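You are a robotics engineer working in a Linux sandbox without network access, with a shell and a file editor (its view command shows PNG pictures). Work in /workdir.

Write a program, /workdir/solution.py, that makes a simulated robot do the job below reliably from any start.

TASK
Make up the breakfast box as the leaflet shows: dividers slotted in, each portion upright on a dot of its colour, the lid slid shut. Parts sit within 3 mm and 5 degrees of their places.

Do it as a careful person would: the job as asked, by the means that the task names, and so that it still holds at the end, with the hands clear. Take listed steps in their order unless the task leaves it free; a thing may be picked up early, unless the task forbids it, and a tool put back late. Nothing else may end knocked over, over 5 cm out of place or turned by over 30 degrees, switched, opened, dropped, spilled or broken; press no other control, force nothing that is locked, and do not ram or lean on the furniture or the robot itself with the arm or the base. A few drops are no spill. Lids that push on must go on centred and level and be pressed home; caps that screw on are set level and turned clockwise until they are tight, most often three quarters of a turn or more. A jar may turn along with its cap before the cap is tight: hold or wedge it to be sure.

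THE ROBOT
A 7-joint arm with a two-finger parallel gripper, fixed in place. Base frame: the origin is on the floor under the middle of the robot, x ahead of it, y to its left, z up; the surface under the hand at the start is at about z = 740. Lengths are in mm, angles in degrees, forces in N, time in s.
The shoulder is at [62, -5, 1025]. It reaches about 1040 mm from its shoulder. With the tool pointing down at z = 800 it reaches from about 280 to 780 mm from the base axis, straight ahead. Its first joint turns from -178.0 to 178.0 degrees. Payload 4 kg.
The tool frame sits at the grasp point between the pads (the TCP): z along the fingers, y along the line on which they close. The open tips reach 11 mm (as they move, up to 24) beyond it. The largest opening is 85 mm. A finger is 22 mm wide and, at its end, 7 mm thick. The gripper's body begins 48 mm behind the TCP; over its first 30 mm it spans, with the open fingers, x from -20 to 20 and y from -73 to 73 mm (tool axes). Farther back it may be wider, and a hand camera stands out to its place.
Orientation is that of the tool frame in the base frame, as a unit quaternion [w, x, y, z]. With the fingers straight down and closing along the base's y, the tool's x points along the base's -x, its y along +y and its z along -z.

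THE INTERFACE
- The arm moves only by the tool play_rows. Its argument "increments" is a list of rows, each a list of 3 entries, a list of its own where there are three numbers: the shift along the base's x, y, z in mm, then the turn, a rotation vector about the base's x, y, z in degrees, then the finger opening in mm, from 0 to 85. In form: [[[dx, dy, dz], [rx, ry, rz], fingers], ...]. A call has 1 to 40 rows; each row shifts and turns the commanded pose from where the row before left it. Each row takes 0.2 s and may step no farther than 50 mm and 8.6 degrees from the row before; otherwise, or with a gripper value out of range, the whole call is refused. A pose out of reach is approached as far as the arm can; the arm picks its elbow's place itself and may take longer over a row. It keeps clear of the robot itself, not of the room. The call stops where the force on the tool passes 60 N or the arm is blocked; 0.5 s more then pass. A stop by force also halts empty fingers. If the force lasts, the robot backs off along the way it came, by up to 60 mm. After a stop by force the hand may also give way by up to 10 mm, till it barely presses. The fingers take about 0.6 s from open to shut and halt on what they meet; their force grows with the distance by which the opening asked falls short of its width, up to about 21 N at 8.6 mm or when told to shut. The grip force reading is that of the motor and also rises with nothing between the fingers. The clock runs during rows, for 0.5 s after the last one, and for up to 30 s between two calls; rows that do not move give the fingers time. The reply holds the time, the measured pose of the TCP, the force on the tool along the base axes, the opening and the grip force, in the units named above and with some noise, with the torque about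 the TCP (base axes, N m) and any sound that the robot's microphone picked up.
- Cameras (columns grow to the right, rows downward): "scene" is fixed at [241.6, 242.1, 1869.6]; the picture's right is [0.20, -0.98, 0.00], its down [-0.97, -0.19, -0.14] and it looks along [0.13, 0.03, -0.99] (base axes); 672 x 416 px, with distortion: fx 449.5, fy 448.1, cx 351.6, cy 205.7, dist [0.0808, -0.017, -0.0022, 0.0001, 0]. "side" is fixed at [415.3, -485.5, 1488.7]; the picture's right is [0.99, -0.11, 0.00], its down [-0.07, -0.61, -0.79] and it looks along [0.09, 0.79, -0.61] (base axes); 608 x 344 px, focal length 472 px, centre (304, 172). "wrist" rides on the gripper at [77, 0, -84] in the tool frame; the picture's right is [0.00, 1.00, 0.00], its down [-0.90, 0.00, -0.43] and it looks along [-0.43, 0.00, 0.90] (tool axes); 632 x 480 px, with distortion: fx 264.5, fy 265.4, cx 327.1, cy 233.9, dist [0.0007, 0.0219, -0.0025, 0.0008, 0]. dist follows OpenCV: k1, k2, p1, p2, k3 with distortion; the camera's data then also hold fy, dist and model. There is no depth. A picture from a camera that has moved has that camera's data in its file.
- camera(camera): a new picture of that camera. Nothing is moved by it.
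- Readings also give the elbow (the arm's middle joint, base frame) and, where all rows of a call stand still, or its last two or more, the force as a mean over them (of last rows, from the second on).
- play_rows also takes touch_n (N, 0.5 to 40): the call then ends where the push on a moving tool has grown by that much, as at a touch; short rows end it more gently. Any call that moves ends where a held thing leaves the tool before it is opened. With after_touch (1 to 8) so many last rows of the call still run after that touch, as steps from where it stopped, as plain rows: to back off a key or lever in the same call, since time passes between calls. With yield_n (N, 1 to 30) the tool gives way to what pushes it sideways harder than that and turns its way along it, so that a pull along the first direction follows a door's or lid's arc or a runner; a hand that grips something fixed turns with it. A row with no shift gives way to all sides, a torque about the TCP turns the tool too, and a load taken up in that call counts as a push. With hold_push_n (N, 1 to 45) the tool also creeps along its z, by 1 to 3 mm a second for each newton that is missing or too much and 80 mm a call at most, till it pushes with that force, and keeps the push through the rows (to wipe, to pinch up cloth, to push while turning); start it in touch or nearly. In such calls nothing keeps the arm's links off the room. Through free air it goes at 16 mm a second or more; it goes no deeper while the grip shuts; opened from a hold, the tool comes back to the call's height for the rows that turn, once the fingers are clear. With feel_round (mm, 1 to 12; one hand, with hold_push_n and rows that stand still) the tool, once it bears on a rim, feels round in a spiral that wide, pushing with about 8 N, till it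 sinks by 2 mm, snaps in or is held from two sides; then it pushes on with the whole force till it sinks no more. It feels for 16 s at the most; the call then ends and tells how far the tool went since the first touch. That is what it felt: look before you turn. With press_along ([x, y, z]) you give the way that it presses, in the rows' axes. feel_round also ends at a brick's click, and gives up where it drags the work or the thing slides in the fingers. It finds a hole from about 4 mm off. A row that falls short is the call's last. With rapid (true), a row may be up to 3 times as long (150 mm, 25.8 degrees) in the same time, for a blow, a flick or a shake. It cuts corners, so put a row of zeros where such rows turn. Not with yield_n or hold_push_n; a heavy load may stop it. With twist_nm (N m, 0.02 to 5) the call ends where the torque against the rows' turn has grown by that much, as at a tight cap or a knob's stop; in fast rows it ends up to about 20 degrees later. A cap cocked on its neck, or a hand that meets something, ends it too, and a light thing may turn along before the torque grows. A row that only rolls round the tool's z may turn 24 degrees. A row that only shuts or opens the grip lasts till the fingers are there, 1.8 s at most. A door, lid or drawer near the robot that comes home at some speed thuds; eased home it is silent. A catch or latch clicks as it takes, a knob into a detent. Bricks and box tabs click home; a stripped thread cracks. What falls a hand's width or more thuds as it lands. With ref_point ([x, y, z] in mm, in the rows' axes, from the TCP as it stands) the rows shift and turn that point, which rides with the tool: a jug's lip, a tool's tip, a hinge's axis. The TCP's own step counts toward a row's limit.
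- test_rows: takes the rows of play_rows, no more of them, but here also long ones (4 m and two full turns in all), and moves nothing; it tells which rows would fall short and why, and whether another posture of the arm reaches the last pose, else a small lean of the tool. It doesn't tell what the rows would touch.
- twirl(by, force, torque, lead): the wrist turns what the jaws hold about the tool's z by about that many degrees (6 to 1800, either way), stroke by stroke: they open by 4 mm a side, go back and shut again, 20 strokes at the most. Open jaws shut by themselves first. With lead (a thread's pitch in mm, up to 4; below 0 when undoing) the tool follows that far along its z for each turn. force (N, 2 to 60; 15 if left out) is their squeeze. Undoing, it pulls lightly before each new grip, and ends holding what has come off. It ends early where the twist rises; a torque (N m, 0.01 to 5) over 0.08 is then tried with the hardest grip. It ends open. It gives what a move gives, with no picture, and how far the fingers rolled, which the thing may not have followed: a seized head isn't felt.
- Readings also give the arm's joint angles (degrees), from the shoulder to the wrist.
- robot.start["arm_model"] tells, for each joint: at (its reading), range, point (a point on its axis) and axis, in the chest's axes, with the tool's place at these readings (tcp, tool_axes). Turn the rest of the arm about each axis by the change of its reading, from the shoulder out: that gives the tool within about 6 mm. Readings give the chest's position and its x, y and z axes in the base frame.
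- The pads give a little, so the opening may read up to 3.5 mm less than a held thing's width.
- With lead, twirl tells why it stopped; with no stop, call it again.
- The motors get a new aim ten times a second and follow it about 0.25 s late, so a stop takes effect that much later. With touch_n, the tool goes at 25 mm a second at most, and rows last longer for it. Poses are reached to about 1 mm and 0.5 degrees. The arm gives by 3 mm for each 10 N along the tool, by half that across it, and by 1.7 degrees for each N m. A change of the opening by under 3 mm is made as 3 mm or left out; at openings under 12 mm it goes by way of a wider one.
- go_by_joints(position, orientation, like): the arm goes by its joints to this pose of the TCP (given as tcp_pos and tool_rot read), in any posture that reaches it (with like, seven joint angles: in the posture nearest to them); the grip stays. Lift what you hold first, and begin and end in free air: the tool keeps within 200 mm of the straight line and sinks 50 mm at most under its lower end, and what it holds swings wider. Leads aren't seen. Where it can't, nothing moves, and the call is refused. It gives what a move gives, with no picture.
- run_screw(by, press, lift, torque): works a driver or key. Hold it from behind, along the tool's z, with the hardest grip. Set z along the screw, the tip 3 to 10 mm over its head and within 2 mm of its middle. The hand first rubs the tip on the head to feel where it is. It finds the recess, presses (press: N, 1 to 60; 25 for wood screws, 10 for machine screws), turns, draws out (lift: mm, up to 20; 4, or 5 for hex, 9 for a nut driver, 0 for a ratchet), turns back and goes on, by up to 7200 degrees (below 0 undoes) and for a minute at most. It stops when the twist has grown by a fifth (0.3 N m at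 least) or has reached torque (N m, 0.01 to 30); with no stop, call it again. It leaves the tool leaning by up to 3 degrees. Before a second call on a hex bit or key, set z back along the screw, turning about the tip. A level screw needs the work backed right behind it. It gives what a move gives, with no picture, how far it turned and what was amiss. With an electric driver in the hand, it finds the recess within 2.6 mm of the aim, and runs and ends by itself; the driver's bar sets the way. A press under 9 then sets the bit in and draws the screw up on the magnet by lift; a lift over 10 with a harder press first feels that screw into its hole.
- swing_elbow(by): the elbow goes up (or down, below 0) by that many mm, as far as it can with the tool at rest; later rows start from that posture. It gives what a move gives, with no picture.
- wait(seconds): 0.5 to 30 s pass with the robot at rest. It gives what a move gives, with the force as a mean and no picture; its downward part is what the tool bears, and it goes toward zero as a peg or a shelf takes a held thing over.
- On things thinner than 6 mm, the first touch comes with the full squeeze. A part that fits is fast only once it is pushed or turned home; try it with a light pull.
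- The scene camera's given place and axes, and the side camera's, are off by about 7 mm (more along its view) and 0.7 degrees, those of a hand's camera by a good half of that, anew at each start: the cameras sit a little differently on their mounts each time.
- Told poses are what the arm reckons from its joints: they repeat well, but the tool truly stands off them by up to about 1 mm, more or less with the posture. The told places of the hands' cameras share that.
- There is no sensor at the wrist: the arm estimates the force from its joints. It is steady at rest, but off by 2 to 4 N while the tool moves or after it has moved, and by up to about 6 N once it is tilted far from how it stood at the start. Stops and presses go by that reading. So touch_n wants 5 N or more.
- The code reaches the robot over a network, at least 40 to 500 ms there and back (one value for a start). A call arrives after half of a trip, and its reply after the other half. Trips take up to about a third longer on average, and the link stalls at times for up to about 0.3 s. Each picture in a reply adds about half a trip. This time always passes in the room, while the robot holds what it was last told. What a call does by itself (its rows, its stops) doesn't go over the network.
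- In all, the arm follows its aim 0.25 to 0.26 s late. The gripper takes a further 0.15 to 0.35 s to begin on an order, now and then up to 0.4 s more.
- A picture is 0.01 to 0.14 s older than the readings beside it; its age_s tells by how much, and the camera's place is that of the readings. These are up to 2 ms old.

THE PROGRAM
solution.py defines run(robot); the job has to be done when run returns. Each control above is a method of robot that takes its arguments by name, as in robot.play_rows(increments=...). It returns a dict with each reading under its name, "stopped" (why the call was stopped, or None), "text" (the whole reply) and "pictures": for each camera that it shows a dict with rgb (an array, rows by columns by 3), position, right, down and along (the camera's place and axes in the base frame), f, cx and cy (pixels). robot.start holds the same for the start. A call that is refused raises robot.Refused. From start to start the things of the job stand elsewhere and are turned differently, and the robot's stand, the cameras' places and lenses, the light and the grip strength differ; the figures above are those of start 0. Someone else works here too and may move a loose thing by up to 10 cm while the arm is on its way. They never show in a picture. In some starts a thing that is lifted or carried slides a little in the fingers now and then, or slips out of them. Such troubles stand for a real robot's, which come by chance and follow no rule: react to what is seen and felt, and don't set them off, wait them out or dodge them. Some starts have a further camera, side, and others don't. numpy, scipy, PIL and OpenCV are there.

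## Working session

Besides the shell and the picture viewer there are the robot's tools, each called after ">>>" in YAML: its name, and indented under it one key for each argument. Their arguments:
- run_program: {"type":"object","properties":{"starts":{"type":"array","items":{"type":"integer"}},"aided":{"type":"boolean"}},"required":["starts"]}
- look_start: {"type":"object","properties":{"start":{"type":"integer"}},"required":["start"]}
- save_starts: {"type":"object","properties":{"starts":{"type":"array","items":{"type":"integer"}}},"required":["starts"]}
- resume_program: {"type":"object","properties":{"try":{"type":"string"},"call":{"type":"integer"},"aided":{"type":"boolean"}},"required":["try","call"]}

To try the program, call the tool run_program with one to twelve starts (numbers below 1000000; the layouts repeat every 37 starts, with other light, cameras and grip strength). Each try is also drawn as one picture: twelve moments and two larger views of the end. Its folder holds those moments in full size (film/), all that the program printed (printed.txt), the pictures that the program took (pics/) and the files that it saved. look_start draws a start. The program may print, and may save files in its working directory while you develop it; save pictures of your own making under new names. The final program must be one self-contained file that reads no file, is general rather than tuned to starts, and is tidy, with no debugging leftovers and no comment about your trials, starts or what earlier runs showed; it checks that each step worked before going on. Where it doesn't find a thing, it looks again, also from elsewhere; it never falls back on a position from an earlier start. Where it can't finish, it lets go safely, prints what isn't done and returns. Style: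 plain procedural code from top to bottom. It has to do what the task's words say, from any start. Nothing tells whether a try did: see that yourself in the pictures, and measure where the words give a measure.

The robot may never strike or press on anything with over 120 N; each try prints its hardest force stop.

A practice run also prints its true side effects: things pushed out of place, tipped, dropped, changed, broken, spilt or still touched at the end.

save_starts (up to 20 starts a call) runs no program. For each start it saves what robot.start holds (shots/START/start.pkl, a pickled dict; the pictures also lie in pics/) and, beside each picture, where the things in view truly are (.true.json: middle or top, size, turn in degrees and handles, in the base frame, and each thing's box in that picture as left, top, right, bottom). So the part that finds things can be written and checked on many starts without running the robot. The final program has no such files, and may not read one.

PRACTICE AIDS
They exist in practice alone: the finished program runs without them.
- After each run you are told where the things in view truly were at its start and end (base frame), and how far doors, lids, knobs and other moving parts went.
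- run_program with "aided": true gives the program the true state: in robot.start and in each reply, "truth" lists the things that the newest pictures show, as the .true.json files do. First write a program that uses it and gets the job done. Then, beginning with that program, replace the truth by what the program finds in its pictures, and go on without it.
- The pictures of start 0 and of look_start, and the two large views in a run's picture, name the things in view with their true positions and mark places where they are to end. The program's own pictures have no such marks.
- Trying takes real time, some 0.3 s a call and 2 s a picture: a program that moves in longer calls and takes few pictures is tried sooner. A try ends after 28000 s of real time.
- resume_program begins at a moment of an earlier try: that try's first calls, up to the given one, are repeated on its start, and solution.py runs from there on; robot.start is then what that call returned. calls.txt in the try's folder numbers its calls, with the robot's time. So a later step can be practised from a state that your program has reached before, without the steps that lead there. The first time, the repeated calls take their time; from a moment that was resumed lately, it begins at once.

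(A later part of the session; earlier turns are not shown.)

```bash
cd /workdir && cat src/45_hunt.py src/50_dividers.py
```

```text
# ------------------------------------------------ finding what has fallen

def surface_of(solid):
    """Points on a solid's surface in its own frame, and their outward normals scaled by the area they stand for."""
    half, parts = solid.half, []
    if solid.round:
        for height in np.linspace(-half[2], half[2], 5):
            points, _, outward = ring_outline(Z * height, half[0], 14)
            parts.append((points, outward * 4 * np.pi * half[0] * half[2] / 70))
        for end, radius in itertools.product((1, -1), (0.45, 0.9)):
            points = ring_outline(Z * end * half[2], radius * half[0], 8)[0]
            parts.append((points, np.tile(Z * end * np.pi * half[0] ** 2 / 16, (8, 1))))
        return joined(parts)
    spreads = [np.linspace(0.8 - size, size - 0.8, min(12, 1 + round(size / 5))) * (size > 3) for size in half]
    for axis, side in itertools.product(range(3), (1, -1)):
        points = np.array(list(itertools.product(*spreads[:axis], [side * half[axis]], *spreads[axis + 1:])))
        area = 4 * np.prod(half) / half[axis] / len(points)
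        parts.append((points, np.tile(np.eye(3)[axis] * side * area, (len(points), 1))))
    return joined(parts)


def covered(view, solids):
    """The pixels in which these solids appear, with a small margin."""
    mask = np.zeros(view.rgb.shape[:2], np.uint8)
    for solid in solids:
        corners = (surface_of(solid)[0] if solid.round else np.array(list(itertools.product((1, -1), repeat=3))) * solid.half)
        cv2.fillConvexPoly(mask, cv2.convexHull(np.int32(project(view, place(solid.pose, corners)).round())), 1)
    return cv2.dilate(mask, np.ones((5, 5), np.uint8))


def evidence(view, likeness, alike, others):
    """How much each pixel speaks for or against a thing of this likeness, given known solids like it and unlike it."""
    against = np.where(covered(view, alike + others), 0.15, 0.7)
    return cv2.blur(np.where(covered(view, alike), 0.15, 1.0) * likeness - against * (1 - likeness), (2, 2))


def hunt_scores(clues, surface, centres, turns, solids):
    """How well a shape in each of these poses covers the evidence in the views, without sinking into anything."""
    points, normals = (np.float32(part @ turns.as_matrix().transpose(0, 2, 1)) for part in surface)
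    points += centres[:, None]
    total = np.zeros(len(centres))
    for view, image in clues:
        uv = np.clip(np.int32(project(view, points) + 0.5), 0, np.array(image.shape[::-1]) - 1)
        facing = np.maximum(np.einsum("nkj,nj->nk", normals, unit(view.camera.p - centres)), 0)
        total += np.sum(facing * image[uv[..., 1], uv[..., 0]], axis=1)
    depth = np.max([TABLE - points[:, ::3, 2]] + [-distance_to(solid, points[:, ::3]) for solid in solids], axis=0)
    return 4 * total / len(clues) / np.linalg.norm(surface[1], axis=1).sum() - 0.15 * np.maximum(depth, 0).mean(axis=1)


def hunt(clues, shape, spot, solids):
    """The likeliest poses, best first, of a shape that lies anyhow near a spot, found by breeding guesses."""
    random, surface, reach = np.random.default_rng(0), surface_of(shape), shape.half.max()
    solids = [solid for solid in solids if distance_to(solid, spot) < reach + 90]
    centres = np.c_[spot[:2] + random.normal(0, 0.35 * reach, (2500, 2)), random.uniform(TABLE, 80, 2500)]
    turns = Rotation.from_euler("xyz", random.uniform(-1, 1, (2500, 3)) * (180, 30, 180), degrees=True)
    for size in np.geomspace(1.0, 0.06, 16):
        ranks = np.argsort(-hunt_scores(clues, surface, centres, turns, solids))[:25]
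        parents = np.tile(ranks, 16)
        jitter = random.normal(0, size, (len(parents), 6)) * random.integers(0, 2, (len(parents), 6))
        jitter[:25] = 0
        centres = centres[parents] + turns[parents].apply(jitter[:, :3] * 10)
        turns = turns[parents] * Rotation.from_rotvec(jitter[:, 3:] * 8 / np.hypot(shape.half[[1, 2, 0]], shape.half[[2, 0, 1]]))
    best = pose(centres[0], turns[0].as_matrix())
    return best, float(hunt_scores(clues, surface, centres[:1], turns[:1], solids)[0])


def likely_spots(clues, count):
    """The places on the table with the most evidence."""
    plans = []
    for height in (0.0, 30.0, 60.0):
        points = grid((-480, -290), (600, 100), 5.0, height)
        images, seen = zip(*(plan_view(view, np.float32(np.maximum(image - 0.15, 0)), points) for view, image in clues))
        plans.append(cv2.GaussianBlur(np.sum(np.multiply(images, seen), axis=0) / np.maximum(np.sum(seen, axis=0), 2), (0, 0), 3))
    return [points[spot] * [1, 1, 0] for spot in peaks(np.max(plans, axis=0), points, count, 60.0, 0.06)]


def walnut_in(view):
    """How likely each pixel shows walnut, which is redder than the pale wood, and darker in the shade."""
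    light, red, yellow = np.moveaxis(shade(cv2.GaussianBlur(view.rgb, (0, 0), 0.8) * arm.gain), -1, 0)
    light, ruddy = light - np.median(light[:260]), red - 0.55 * yellow
    margins = [(ruddy + 0.15 * np.maximum(-0.5 - light, 0) + 0.015) / 0.03, (0.2 - ruddy) / 0.04,
               (yellow - 0.16) / 0.06, (red - 0.12) / 0.04, (0.35 - light) / 0.15]
    return np.clip(0.5 + np.min(margins, axis=0) / 2, 0, 1)


# ------------------------------------------------------------ the dividers

def fit_block(views, size, at, spread, reaches, hiding=()):
    """Fit a block to the edges in the views; spread is for its shift and turn in its own axes."""
    sights = sights_of(views, lambda x, eye: block_outline(nudged(at, x), size, eye, 4.0), seen_past(hiding))
    x, share = fit_outline(sights, spread, reaches)
    return nudged(at, x), share


def spot_divider(views, size):
    """The pose of a divider of this size that stands outside the box, or None."""
    points = grid((-480, -280), (480, 100), 2.5, HIGH - 5)
    plans = [plan_view(view, colour_maps(view)["brown"], points) for view in views]
    walnut = np.min([np.where(seen, image, 1.0) for image, seen in plans], axis=0)
    walnut *= (sum(seen for _, seen in plans) > 0) & (distance_to(box_block(), points) > 4)
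    end = size[0] / 2
    pattern = np.array([(x, y, weight / 16) for x in np.linspace(4 - end, end - 4, 16)
                        for y, weight in ((0, 0.8), (-12, -0.3), (12, -0.3))]
                       + [(side * (end + more), 0, -0.02 * np.sign(more)) for side in (1, -1)
                          for more in (-10, -7, -4.5, -2, 2, 4.5, 7, 10)])
    at, score = peak_pose(*best_matches([cv2.GaussianBlur(walnut, (0, 0), 0.6)], [pattern], points,
                                        np.arange(0, 180, 1.0)), points)
    at, share = fit_block(views, size, shifted(at, Z * (2.5 - HIGH / 2)), [4, 2, 1, 0.3, 0.3, 1], (6, 3, 2), [box_block()])
    return at if score > 0.35 and share > 0.5 else None


def find_divider(index):
    racks = [(0, -110), (-290, -70)]
    for x, y in [racks[index > 0], racks[index == 0], (280, -100), (-200, -180), racks[index > 0]]:
        views = [look_at((x - 20, y - 20, 20), 300.0, 90.0, 18.0), look_at((x + 20, y, 20), 270.0, 70.0, 15.0)]
        at = spot_divider(views, divider_size(index))
        if at:
            return at
    raise Trouble("no divider was found")


def divider_grip(at, slot, aside):
    """The tool's pose on a divider's top edge, this far from its middle and as deep as the box's walls allow."""
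    for tilt, yaw, depth in itertools.product(range(0, 45, 5), (0.0, 180.0), range(18, 7, -1)):
        R = tool_down(yaw, tilt)
        tip = -aside * level(yaw) + Z * (HIGH / 2 - depth + 11 * abs(R[0, 2]))
        grip = pose(tip - R[:, 2] * tip_reach(THICK), R)
        tools = [chain(frame, grip) for frame in (at, slot)]
        if all(reachable(tool) and clearance(tool, 12.0, box_walls()) > 2.5 for tool in tools):
            return grip
    raise Trouble("the divider is out of reach")


def take_divider(index):
    size, slot = divider_size(index), divider_slot(index)
    at = bench.unseated or find_divider(index)
    bench.unseated = None
    if at.R[:, 0] @ slot.R[:, 0] < 0:
        at = nudged(at, [0, 0, 0, 0, 0, 180])
    at = pose(at.p, turn(Z * heading(at.R[:, 0])))
    grip = divider_grip(at, slot, 17.0 if index else 0.0)
    travel(shifted(chain(at, grip), Z * 60))
    seen, share = fit_block([look()], size, at, [2 if index else 0.01, 2, 0.3, 0.01, 0.01, 0.5], (6, 3, 2), box_walls())
    if share < 0.5:
        raise Trouble("the divider is no longer where it was")
    tool = chain(seen, grip)
    set_fingers(12.0)
    if lower(tool, 35.0, 8.0):
        raise Trouble("the fingers met something beside the divider")
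    grasp("divider", block(inverse(grip), np.zeros(3), size), THICK, 0.0)
    move(shifted(tool, Z * 25), step=6.0)


def measure_held_divider(view):
    seen, share = fit_block([view], 2 * arm.held.half, chain(view.tool, arm.held.pose),
                            [3, 0.5, 0.5, 0.1, 0.5, 0.3], (8, 4, 2))
    debug_held(view, seen, share)
    if share < 0.4:
        raise Trouble("the divider is not seen in the hand")
    arm.held.pose = chain(inverse(view.tool), seen)


def check_divider(index):
    """See from above that a divider sits in its slots."""
    free_hand()
    view = look()
    track_box(view)
    slot = divider_slot(index)
    at, share = fit_block([view], divider_size(index), slot, [0.5, 1, 2, 0.1, 0.5, 0.3], (8, 4, 2), box_solids())
    debug("check", share, local(slot, at.p))
    if share < 0.4:
        raise Trouble("the divider is not seen in its slots")
    if np.linalg.norm(at.p - slot.p) > 2.8:
        bench.unseated = at
        raise Trouble("the divider does not sit in its slots")


def level_divider(index):
    """Press the held divider on the box's rim: that levels it in the fingers, and tells how deep it sits in them."""
    x, y = (INNER + WALL / 2) * ((-1, 0) if index else (0, -1))
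    rest = pose(place(bench.box, [x, y, RIM + HIGH / 2]), divider_slot(index).R)
    travel(tool_for(shifted(rest, Z * 30)))
    if move(tool_for(shifted(rest, -Z * 6)), step=2.5, touch_n=14.0):
        settle()
        now = chain(arm.at, arm.held.pose)
        debug("levelled", now.p - rest.p, arm.force)
        arm.held.pose = chain(inverse(arm.at), pose([*now.p[:2], rest.p[2]], turn(Z * heading(now.R[:, 0]))))
    move(shifted(arm.aim, Z * 25), step=6.0)


def lower_divider(index):
    """Bring the held divider in askew, square it between the walls and lower it; returns whether it went down."""
    def over_slot(height, yaw):
        return tool_for(nudged(divider_slot(index), [0, 0, height, 0, 0, yaw]))

    skew = 25.0 if index else 15.0
    skew = max((skew, -skew), key=lambda yaw: reach_margin(over_slot(76, yaw)))
    travel(over_slot(76, skew))
    view = look()
    measure_held_divider(view)
    track_box(view)
    travel(over_slot(76, skew))
    if not move(over_slot(48, skew), step=5.0, touch_n=8.0):
        move(over_slot(48, skew / 2), over_slot(48, 0), swivel=2.5)
        move(over_slot(-1.5, 0), step=3.0, touch_n=14.0)
        if (arm.at.p - over_slot(0, 0).p)[2] < 3:
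            return True
        move(over_slot(48, 0), over_slot(48, skew), step=5.0, swivel=2.5)
    move(over_slot(76, skew), step=5.0)
    track_box(look())
    return False


def slot_divider(index):
    take_divider(index)
    for _ in range(4):
        if lower_divider(index):
            release(10.0)
            check_divider(index)
            bench.dividers += 1
            return
        level_divider(index)
    raise Trouble("the divider does not go down into its slots")
```

```bash
cd /workdir && cat src/60_portion_sight.py src/70_portions.py
```

```text
# ------------------------------------------------------ seeing the portions

def stand(centre, axis):
    """A portion's pose: its z runs from the foot to the top, its y is level."""
    across = unit(np.cross(Z, axis)) if abs(axis[2]) < 0.9999 else Y
    across = unit(across - axis * (across @ axis))
    return pose(centre, np.array([np.cross(across, axis), across, axis]).T)


def lowest(colour, at):
    radius, height = PORTIONS[colour]
    rise = abs(at.R[2, 2])
    return at.p[2] - rise * height / 2 - math.sqrt(max(0.0, 1 - rise ** 2)) * radius


def portion_outline(colour, at, eye):
    """A portion's rims and the two lines that bound its side; only those in view point outward."""
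    radius, height = PORTIONS[colour]
    eye = local(at, eye)
    parts = []
    for end, rounding in zip((1, -1), ROUNDING[colour in JARS]):
        points, tangents, outward = ring_outline(Z * end * (height / 2 - rounding), radius - rounding, 32)
        over_face, over_side = end * eye[2] - height / 2, outward @ eye - radius
        bounds = (over_face > 0) != (over_side > 0)
        normals = unit(np.where(bounds[:, None], outward * abs(over_face) + Z * end * np.abs(over_side)[:, None],
                                outward + Z * end))
        shown = bounds | ((over_side > 0) & (end > 0))
        parts.append((points + rounding * normals, tangents, normals * shown[:, None]))
    reach = math.hypot(*eye[:2])
    for side in (1, -1):
        outward = level(heading(eye) + side * math.degrees(math.acos(min(radius / reach, 1.0))))
        parts.append(line_outline(radius * outward - Z * (height / 2 - 4), radius * outward + Z * (height / 2 - 1),
                                  outward * (reach > 2 * radius), 4.0))
    return moved_outline(at, joined(parts))


def fit_portion(views, colour, at, spread, reaches, usable=in_sight):
    """Fit a portion to the edges in the views; spread is for its shift in the frame's and its turn in its own axes."""
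    def posed(x):
        return nudged(shifted(at, x[:3]), [0, 0, 0, x[3], x[4], 0])

    x, share = fit_outline(sights_of(views, lambda x, eye: portion_outline(colour, posed(x), eye), usable),
                           spread, reaches)
    return posed(x), share


def colour_scores(views, colour, centres, axes):
    """How well portions with these centres and axes cover their colour, and no more than that."""
    radius, height = PORTIONS[colour]
    middle = centres.mean(axis=0)
    patch = grid((-45, -45), (46, 46), 3.0, 0.0).reshape(-1, 3)
    total, weight = np.zeros(len(centres)), np.full(len(centres), 10.0)
    for view in views:
        frame = stand(middle, unit(view.camera.p - middle))
        seen = in_sight(view, place(frame, patch))
        if seen.mean() < 0.3:
            continue
        maps, uv = colour_maps(view), project(view, place(frame, patch[seen]))
        own = sample(maps[colour], uv)
        merit = own - 0.6 * (sample(maps["mat"], uv) + sample(maps["wood"], uv))
        if colour in JARS:
            merit += 0.5 * sample(maps["white"], uv)
        facing = axes @ frame.R
        along = unit(facing[:, :2] + [1e-6, 0])
        offset = np.float32(patch[seen][None, :, :2] - local(frame, centres)[:, None, :2])
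        length = np.abs(offset[..., 0] * along[:, :1] + offset[..., 1] * along[:, 1:])
        width = np.abs(offset[..., 1] * along[:, :1] - offset[..., 0] * along[:, 1:])
        outside = np.maximum(width - radius, length - np.hypot(facing[:, :1], facing[:, 1:2]) * height / 2
                             - np.abs(facing[:, 2:]) * np.sqrt(np.maximum(radius ** 2 - width ** 2, 0)))
        cover = np.clip(0.5 - outside / 3, 0, 1)
        total += cover @ merit - (np.clip(3.0 - outside / 3, 0, 1) - cover) @ own
        weight += cover.sum(axis=1)
    return total / weight


def colour_score(views, colour, at):
    return float(colour_scores(views, colour, at.p[None], at.R[None, :, 2])[0])


def colour_shares(views, at):
    """How much of a portion at this pose shows each colour."""
    inner = place(at, np.vstack([ring_outline(Z * height, 13.0, 12)[0] for height in (-14, 0, 12, 19)]))
    pixels = [(colour_maps(view), project(view, inner[in_sight(view, inner)])) for view in views]
    return {colour: float(np.mean(np.concatenate([sample(maps[colour], uv) for maps, uv in pixels] + [[0.0]])))
            for colour in PORTIONS}


def rested(views, colour, at, grounds, usable=in_sight):
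    """Fit a portion again as it must rest on the nearest ground: upright, on its side or leaning; with a score."""
    lean = angle_between(at.R[:, 2] * np.sign(at.R[2, 2]), Z)
    axis, freedom = (([0, 0, 1], [0.01, 0.01]) if lean < 12 else ([1, 1, 0], [5, 0.01]) if lean > 80
                     else ([1, 1, 1], [4, 4]))
    at = stand(at.p, unit(at.R[:, 2] * axis))
    gap = min((ground - lowest(colour, at) for ground in grounds), key=abs)
    at, share = fit_portion(views, colour, shifted(at, Z * gap), [3, 3, 0.01, *freedom], (4, 3, 2), usable)
    return colour_score(views, colour, at) + share - 0.05 * all(axis), stand(at.p, at.R[:, 2])


def portion_near(views, colour, spot):
    """A score and the pose of a portion of about this colour near a spot, standing or lying."""
    radius, height = PORTIONS[colour]
    guesses = []
    for axes, rise in (([Z], height / 2), ([level(angle) for angle in range(0, 180, 20)], radius)):
        centres = np.vstack([grid(spot[:2] - 12, spot[:2] + 13, 4.0, ground + rise).reshape(-1, 3)
                             for ground in (MAT, TABLE)])
        centres, axes = np.repeat(centres, len(axes), axis=0), np.tile(axes, (len(centres), 1))
        scores = colour_scores(views, colour, centres, axes)
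        best = scores.argmax()
        if scores[best] > -0.1:
            at, share = fit_portion(views, colour, stand(centres[best], axes[best]), [5, 5, 3, 8, 8], (6, 4, 2, 2))
            afloat = max(0.0, lowest(colour, at) - 5, TABLE - 5 - lowest(colour, at))
            guesses.append((colour_score(views, colour, at) + share - afloat / 10, stand(at.p, at.R[:, 2])))
    return max(guesses, key=lambda guess: guess[0], default=(0.0, None))


def best_rest(views, colour, at):
    """The best of the ways in which a portion may rest near this pose, also aslant on the mat's edge; with a score."""
    height = PORTIONS[colour][1]
    guesses = [rested(views, colour, way, [ground]) for way in (at, turned_over(at)) for ground in (MAT, TABLE)]
    if abs(at.R[2, 2]) > 0.7:
        top = (at.p + at.R[:, 2] * np.sign(at.R[2, 2]) * height / 2) * [1, 1, 0] + Z * (TABLE + height + 3.5)
        for axis in (turn(17.0 * level(angle)) @ Z for angle in range(0, 360, 45)):
            leaning = fit_portion(views, colour, stand(top - axis * height / 2, axis), [5, 5, 3, 8, 8], (6, 4, 2))[0]
            guesses.append(rested(views, colour, leaning, (MAT, TABLE)))
    return max(guesses, key=lambda guess: guess[0])


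def spot_portions(views, colours, taken):
    """A pose or None for each portion in this list of colours, leaving out the solids that are taken."""
    points = grid((-480, -275), (640, 125), 4.0, 20.0)
    free = np.all([distance_to(solid, points) > 8 for solid in taken], axis=0)
    guesses = []
    for colour in dict.fromkeys(colours):
        cover = cv2.blur(mean_plan(views, lambda view: colour_maps(view)[colour], points), (7, 7))
        cover = (cover - 0.7 * cv2.blur(cover, (21, 21))) * free
        for spot in peaks(cover, points, colours.count(colour) + 2, 30.0, max(0.06, 0.35 * cover.max())):
            near = [view for view in views if in_sight(view, points[spot][None])[0]]
            score, at = portion_near(near, colour, points[spot])
            guesses.append((score * min(1.0, 0.4 + 0.3 * len(near)), at, near))
    things = []
    for score, at, near in sorted(guesses, key=lambda guess: -guess[0]):
        if score > 0.55 and all(np.linalg.norm(at.p - other.p) > 30 for _, other, _ in things):
            things.append((score, at, near))
    shares = [colour_shares(near, at) for _, at, near in things]
    merit = np.array([[score * math.sqrt(share[colour]) for (score, _, _), share in zip(things, shares)]
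                      for colour in colours])
    poses = [None] * len(colours)
    for row, column in zip(*linear_sum_assignment(merit, maximize=True)):
        if merit[row, column] > 0.25:
            _, at, near = things[column]
            at = fit_portion(near, colours[row], at, [3, 3, 3, 8, 8], (3, 2))[0]
            poses[row] = rested(near, colours[row], at, (MAT, TABLE))[1]
    return poses


def lettering(views, colour, at, end, usable):
    """The contrast of fine detail on one end's face (1 top, -1 foot) in each view that shows it."""
    face = place(at, grid((-12, -12), (12.1, 12.1), 0.8, end * PORTIONS[colour][1] / 2))
    inner = np.linalg.norm(face - face.mean(axis=(0, 1)), axis=-1) < 11
    contrasts = []
    for view in views:
        if unit(view.camera.p - at.p) @ at.R[:, 2] * end > 0.45 and usable(view, face[inner]).all():
            tone = np.log(sample(view.rgb, project(view, face))[..., :2] + 6).mean(axis=-1)
            detail = cv2.GaussianBlur(tone, (0, 0), 0.7) - cv2.GaussianBlur(tone, (0, 0), 2.5)
            contrasts.append(float(detail[inner].std()))
    return contrasts


def label_height(views, colour, at, usable):
    """How far the label on a portion's side lies from its middle toward its top; 0 if no view shows it."""
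    heights = np.arange(-16.0, 16.1, 0.5)
    ink = np.zeros(len(heights))
    for view in views:
        eye = local(at, view.camera.p)
        arc = [PORTIONS[colour][0] * level(heading(eye) + angle) for angle in np.arange(-50, 50.1, 2.0)]
        side = place(at, arc + heights[:, None, None] * Z)
        seen = usable(view, side).all(axis=0)
        if abs(unit(eye)[2]) < 0.9 and seen.sum() > 20:
            light = shade(sample(view.rgb, project(view, side[:, seen])))[..., 0]
            ink += (np.percentile(light, 70, axis=1) if colour in JARS
                    else np.abs(light - gaussian_filter1d(light, 3.0, axis=1)).mean(axis=1))
    ink = np.maximum(ink - np.percentile(ink, [15, 90]).mean(), 0)
    return float(ink @ heights / (ink.sum() + 1e-9))


def portion_solids(but=None):
    """The portions that are still outside the box."""
    return [can(at, *PORTIONS[COLOURS[index]]) for index, at in enumerate(bench.portions)
            if at and index >= bench.packed and index != but]


def survey():
    """Find the portions that are not yet packed, looking farther round while one is missing."""
    views = []
    for spots in ([(300, -140), (440, -150), (450, 0), (320, 0)], [(520, -70), (230, -60), (370, -70)],
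                  [(130, -200), (-80, -200), (-280, -190), (-330, -60), (-200, -120)]):
        views += [look_at((x, y, 15), 330.0, 90.0 if x < 400 else 60.0, 25.0) for x, y in spots]
        bench.portions[bench.packed:] = spot_portions(views, COLOURS[bench.packed:], [box_block()])
        if all(bench.portions[bench.packed:]):
            return


def inspect(index):
    """Measure a portion and its neighbours from close by; returns the views."""
    spot = bench.portions[index].p
    ahead = outward_yaw(spot)
    views = [look_at(spot + shift * level(ahead + angle), 215.0, ahead, 30.0)
             for shift, angle in ((60, 90), (45, 180), (60, -90))]
    for other in range(bench.packed, len(COLOURS)):
        at, colour = bench.portions[other], COLOURS[other]
        if at and np.linalg.norm(at.p - spot) < 90 and not in_box(at):
            score, seen = portion_near(views, colour, at.p)
            if score < 0.9: debug("inspect", other, score, seen and seen.p - at.p)
            if score < 0.55:
                raise Trouble(f"the {colour} portion is no longer where it was")
            _, seen = best_rest(views, colour, seen) if other == index else rested(views, colour, seen, (MAT, TABLE))
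            bench.portions[other] = seen if seen.R[:, 2] @ at.R[:, 2] > 0 else turned_over(seen)
    return views


def turned_over(at):
    return stand(at.p, -at.R[:, 2])


def find_top(index, views):
    """Tell a portion's top from its foot, unless it stands as it was found.

    The label on its side lies nearer to the foot, and only the top is lettered.
    """
    at, colour = bench.portions[index], COLOURS[index]
    if abs(at.R[2, 2]) < 0.5:
        away = at.R[:, 2] * np.sign(at.R[:, 2] @ (level(outward_yaw(at.p)) + 0.3 * X))
        views = views + [look_at(at.p - 70 * away, 200.0, heading(away), 40.0)]
    elif colour not in bench.handled:
        bench.portions[index] = at if at.R[2, 2] > 0 else turned_over(at)
        return
    usable = seen_past(portion_solids(index))
    faces = [end * np.clip(2.5 * math.log(contrast / PLAIN + 1e-3), -1, 1)
             for end in (1, -1) for contrast in lettering(views, colour, at, end, usable)]
    debug("top", np.round(faces, 1), label_height(views, colour, at, usable))
    if 2 * sum(faces) / (len(faces) + 0.5) < label_height(views, colour, at, usable):
        bench.portions[index] = turned_over(at)


# ------------------------------------------------------ packing the portions

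def in_box(at):
    return distance_to(box_block(), at.p) < 0


def dot_place(index):
    return chain(bench.box, pose(DOTS[index] + Z * PORTIONS[COLOURS[index]][1] / 2, np.eye(3)))


def portion_grips(colour):
    """The ways to hold a portion, as the tool's pose on it and the width held: by its sides, or by its ends."""
    radius, height = PORTIONS[colour]
    grips = []
    for slant in range(-180, 180, 5):
        R = tool_down(0.0, slant)
        along = -R[2, 2] * abs(R[2, 2]) * (36.5 - height / 2)
        grips.append((pose(Z * along + R[:, 2] * (9.0 - tip_reach(2 * radius)), R), 2 * radius))
    for roll in (90, -90):
        R = turn(X * roll) @ tool_down(0.0)
        grips.append((pose(R[:, 2] * (5.0 - tip_reach(height)), R), height))
    return grips


def best_hold(colour, at, grip, opening, solids, least=0.3):
    """The best tool pose for this grip on a portion, turned any way about its axis, or None."""
    holds = []
    for spin in range(0, 360, 15):
        tool = chain(nudged(at, [0, 0, 0, 0, 0, spin]), grip)
        tilt = angle_between(tool.R[:, 2], -Z)
        if tilt < 62 and abs(tool.R[2, 1]) < 0.2 and reachable(tool):
            room = min(clearance(shifted(tool, Z * up), opening, solids, min(MAT, lowest(colour, at)) - 1)
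                       for up in (0.0, 14.0, 32.0))
            merit = min(room, 6.0) + 0.08 * min(reach_margin(tool), 15.0) - 0.02 * tilt
            holds += [SimpleNamespace(tool=tool, room=room, merit=merit)] * (room > least)
    return max(holds, key=lambda hold: hold.merit, default=None)


def obstacles(but):
    return box_solids() + portion_solids(but)


def picks_of(index):
    """The grips with which a portion can be taken from where it is: (grip, width, hold)."""
    colour, at, solids = COLOURS[index], bench.portions[index], obstacles(index)
    options = [(grip, width, best_hold(colour, at, grip, width + 5, solids, -1.0 if in_box(at) else 0.3))
               for grip, width in portion_grips(colour)]
    return [option for option in options if option[2]]


def best_plan(index, picks, targets):
    """The best way to take a portion and set it down at one of these poses, or None."""
    solids, plans = obstacles(index), []
    for target, (grip, width, pick) in itertools.product(targets, picks):
        put = best_hold(COLOURS[index], target, grip, width + RELEASE, solids)
        if put:
            plans.append(SimpleNamespace(index=index, pick=pick, width=width, target=target,
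                                         merit=pick.merit + 2 * put.merit))
    return max(plans, key=lambda plan: plan.merit, default=None)


def free_spots():
    """Bare places on the mat, first those on the portions' side of the box."""
    for x, y in ((310, -100), (-280, -150)):
        views = [look_at((x + more, y, 0), 330.0, 90.0, 20.0) for more in (-40, 40)]
        points = grid((x - 150, y - 170), (x + 170, y + 190), 4.0, MAT)
        bare = np.max([np.prod(plan_view(view, colour_maps(view)["mat"], points), axis=0) for view in views], axis=0)
        room = 4.0 * cv2.distanceTransform(np.pad(np.uint8(cv2.blur(bare, (3, 3)) > 0.4), 1), cv2.DIST_L2, 5)[1:-1, 1:-1]
        for solid in obstacles(None):
            room = np.minimum(room, distance_to(solid, points + Z * 20))
        for spot in peaks(room, points, 3, 50.0, 52.0):
            yield points[spot]


def plan_aside(index, spot, picks):
    """A way to set a portion down on a bare spot: upright, or else lying so that it can be stood up next."""
    colour = COLOURS[index]
    radius, height = PORTIONS[colour]
    plan = best_plan(index, picks, [stand(spot + Z * height / 2, Z)])
    if plan:
        return plan
    lying = [stand(spot + Z * radius, level(angle)) for angle in range(0, 360, 20)]
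    slanted = [(grip, width) for grip, width in portion_grips(colour) if 0.6 < -grip.R[2, 2] < 0.72]
    handy = [at for at in lying if any(best_hold(colour, at, grip, width + 16, obstacles(index)) for grip, width in slanted)]
    return best_plan(index, picks[::2], handy) or best_plan(index, picks, handy) or best_plan(index, picks[::2], lying)


def plan_move(index):
    """The next move that brings a portion nearer to its dot: there at once, upright first, or a neighbour away."""
    picks = picks_of(index)
    plan = best_plan(index, picks, [dot_place(index)])
    if plan:
        return plan
    here = bench.portions[index].p
    others = [other for other in range(index + 1, len(COLOURS))
              if bench.portions[other] and np.linalg.norm(bench.portions[other].p - here) < 90]
    for mover in [index] + sorted(others, key=lambda other: np.linalg.norm(bench.portions[other].p - here)):
        picks = picks if mover == index else picks_of(mover)
        for spot in free_spots() if picks else ():
            plan = plan_aside(mover, spot, picks)
            if plan:
                return plan
    raise Trouble(f"there is no way to take the {COLOURS[index]} portion")


def take_portion(plan):
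    colour, at = COLOURS[plan.index], bench.portions[plan.index]
    grip = chain(inverse(at), plan.pick.tool)
    travel(shifted(plan.pick.tool, Z * 70), opening=85.0)
    view = look()
    lying = abs(at.R[2, 2]) < 0.5
    seen, share = fit_portion([view], colour, at, [2, 2, 0.2, 2 if lying else 0.2, 0.2], (8, 4, 2),
                              seen_past(obstacles(plan.index), -3.0))
    if share < 0.55 or plan.pick.room < 3 or np.linalg.norm(seen.p - at.p) > 2.5: debug("hover", share, colour_score([view], colour, seen), seen.p - at.p, "room", plan.pick.room, "tilt", angle_between(plan.pick.tool.R[:, 2], -Z))
    if share < 0.4 or np.linalg.norm(seen.p - at.p) > 5:
        raise Trouble(f"the {colour} portion is no longer where it was")
    tool = chain(seen, grip)
    set_fingers(plan.width + 5 + np.clip(plan.pick.room, -1.0, 12.0))
    if lower(tool, 38.0, 8.0):
        raise Trouble(f"the fingers met something beside the {colour} portion")
    bench.handled.add(colour)
    grasp(f"{colour} portion", can(inverse(grip), *PORTIONS[colour]), plan.width, plan.width - 10)
    move(shifted(tool, Z * 25), step=6.0)


def measure_held_portion(colour, view):
    """Fit the held portion. It may have slid down between the pads, as the hand stands now or as it first stood."""
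    def fitted(start, swing, reaches, doubt):
        def slid(x):
            return pose(start.p + x[:3], turn([x[3], x[4], 0]) @ start.R)

        x, share = fit_outline(sights_of([view], lambda x, eye: portion_outline(colour, chain(view.tool, slid(x)), eye)),
                               [0.8, 0.5, 0.3, 0.1, swing], reaches)
        return share - doubt, slid(x)

    fits = [fitted(arm.held.pose, 0.2, (6, 4, 3, 2), 0.0)]
    fits += [fitted(shifted(arm.held.pose, -drop * tool.R[2]), 0.5, (4, 3, 2), 0.12)
             for tool in (view.tool, arm.held.origin) for drop in (3.0, 6.0, 9.0)]
    share, held = max(fits, key=lambda fit: fit[0])
    debug_held(view, chain(view.tool, held), share)
    if share < 0.25:
        raise Trouble(f"the {colour} portion is not seen in the hand")
    arm.held.pose = held


def put_portion(plan):
    colour, packing = COLOURS[plan.index], in_box(plan.target)
    measure_held_portion(colour, look())
    put = best_hold(colour, plan.target, inverse(arm.held.pose), plan.width + RELEASE, obstacles(plan.index), -2.0)
    if not put:
        raise Trouble(f"the {colour} portion lies badly in the hand")
    spun = chain(inverse(plan.target), chain(put.tool, arm.held.pose))
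    travel(shifted(put.tool, Z * 75))
    view = look()
    measure_held_portion(colour, view)
    if packing:
        track_box(view)
    target = chain(dot_place(plan.index) if packing else plan.target, spun)
    tool = tool_for(target)
    travel(shifted(tool, Z * 75))
    if not lower(shifted(tool, Z * 4), 38.0, 8.0):
        settle()
        debug_set = arm.at.p - tool.p
        move(shifted(tool, (arm.aim.p - arm.at.p) * [1, 1, 0] - Z), step=2.5, touch_n=8.0)
    if (arm.at.p - tool.p)[2] > 12:
        raise Trouble(f"the {colour} portion met something on its way down")
    settle()
    if np.linalg.norm((arm.at.p - tool.p)[:2]) > 0.7 or abs((arm.at.p - tool.p)[2]) > 1.5: debug("set", arm.at.p - tool.p, arm.force)
    release(plan.width + RELEASE - arm.held.width)
    bench.portions[plan.index] = target


def miss_from_dot(index):
    """Measure from above how far a portion that was put into the box stands from its dot."""
    colour = COLOURS[index]
    free_hand()
    view = look()
    track_box(view)
    at, share = fit_portion([view], colour, dot_place(index), [3, 3, 0.01, 0.01, 0.01], (8, 4, 2, 2),
                            seen_past(box_solids()))
    if share < 0.6 or np.linalg.norm(at.p - dot_place(index).p) > 1.5: debug("check", share, colour_shares([view], at)[colour], local(dot_place(index), at.p))
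    if share < 0.4:
        raise Trouble(f"the {colour} portion is not seen on its dot")
    bench.portions[index] = at
    return np.linalg.norm(at.p - dot_place(index).p)


def pack(index):
    """Move portions until this one stands on its dot."""
    try:
        for _ in range(6):
            if not bench.portions[index]:
                survey()
            if not bench.portions[index]:
                raise Trouble(f"the {COLOURS[index]} portion was not found")
            if not in_box(bench.portions[index]):
                find_top(index, inspect(index))
            debug_truth(index)
            plan = plan_move(index)
            take_portion(plan)
            put_portion(plan)
            if in_box(plan.target):
                miss = miss_from_dot(index)
                if miss < 2.3 or (miss < 3 and not best_plan(index, picks_of(index), [dot_place(index)])):
                    bench.packed += 1
                    return
        raise Trouble(f"the {COLOURS[index]} portion is not yet on its dot")
    except Trouble:
        bench.portions[index] = None
        raise
```

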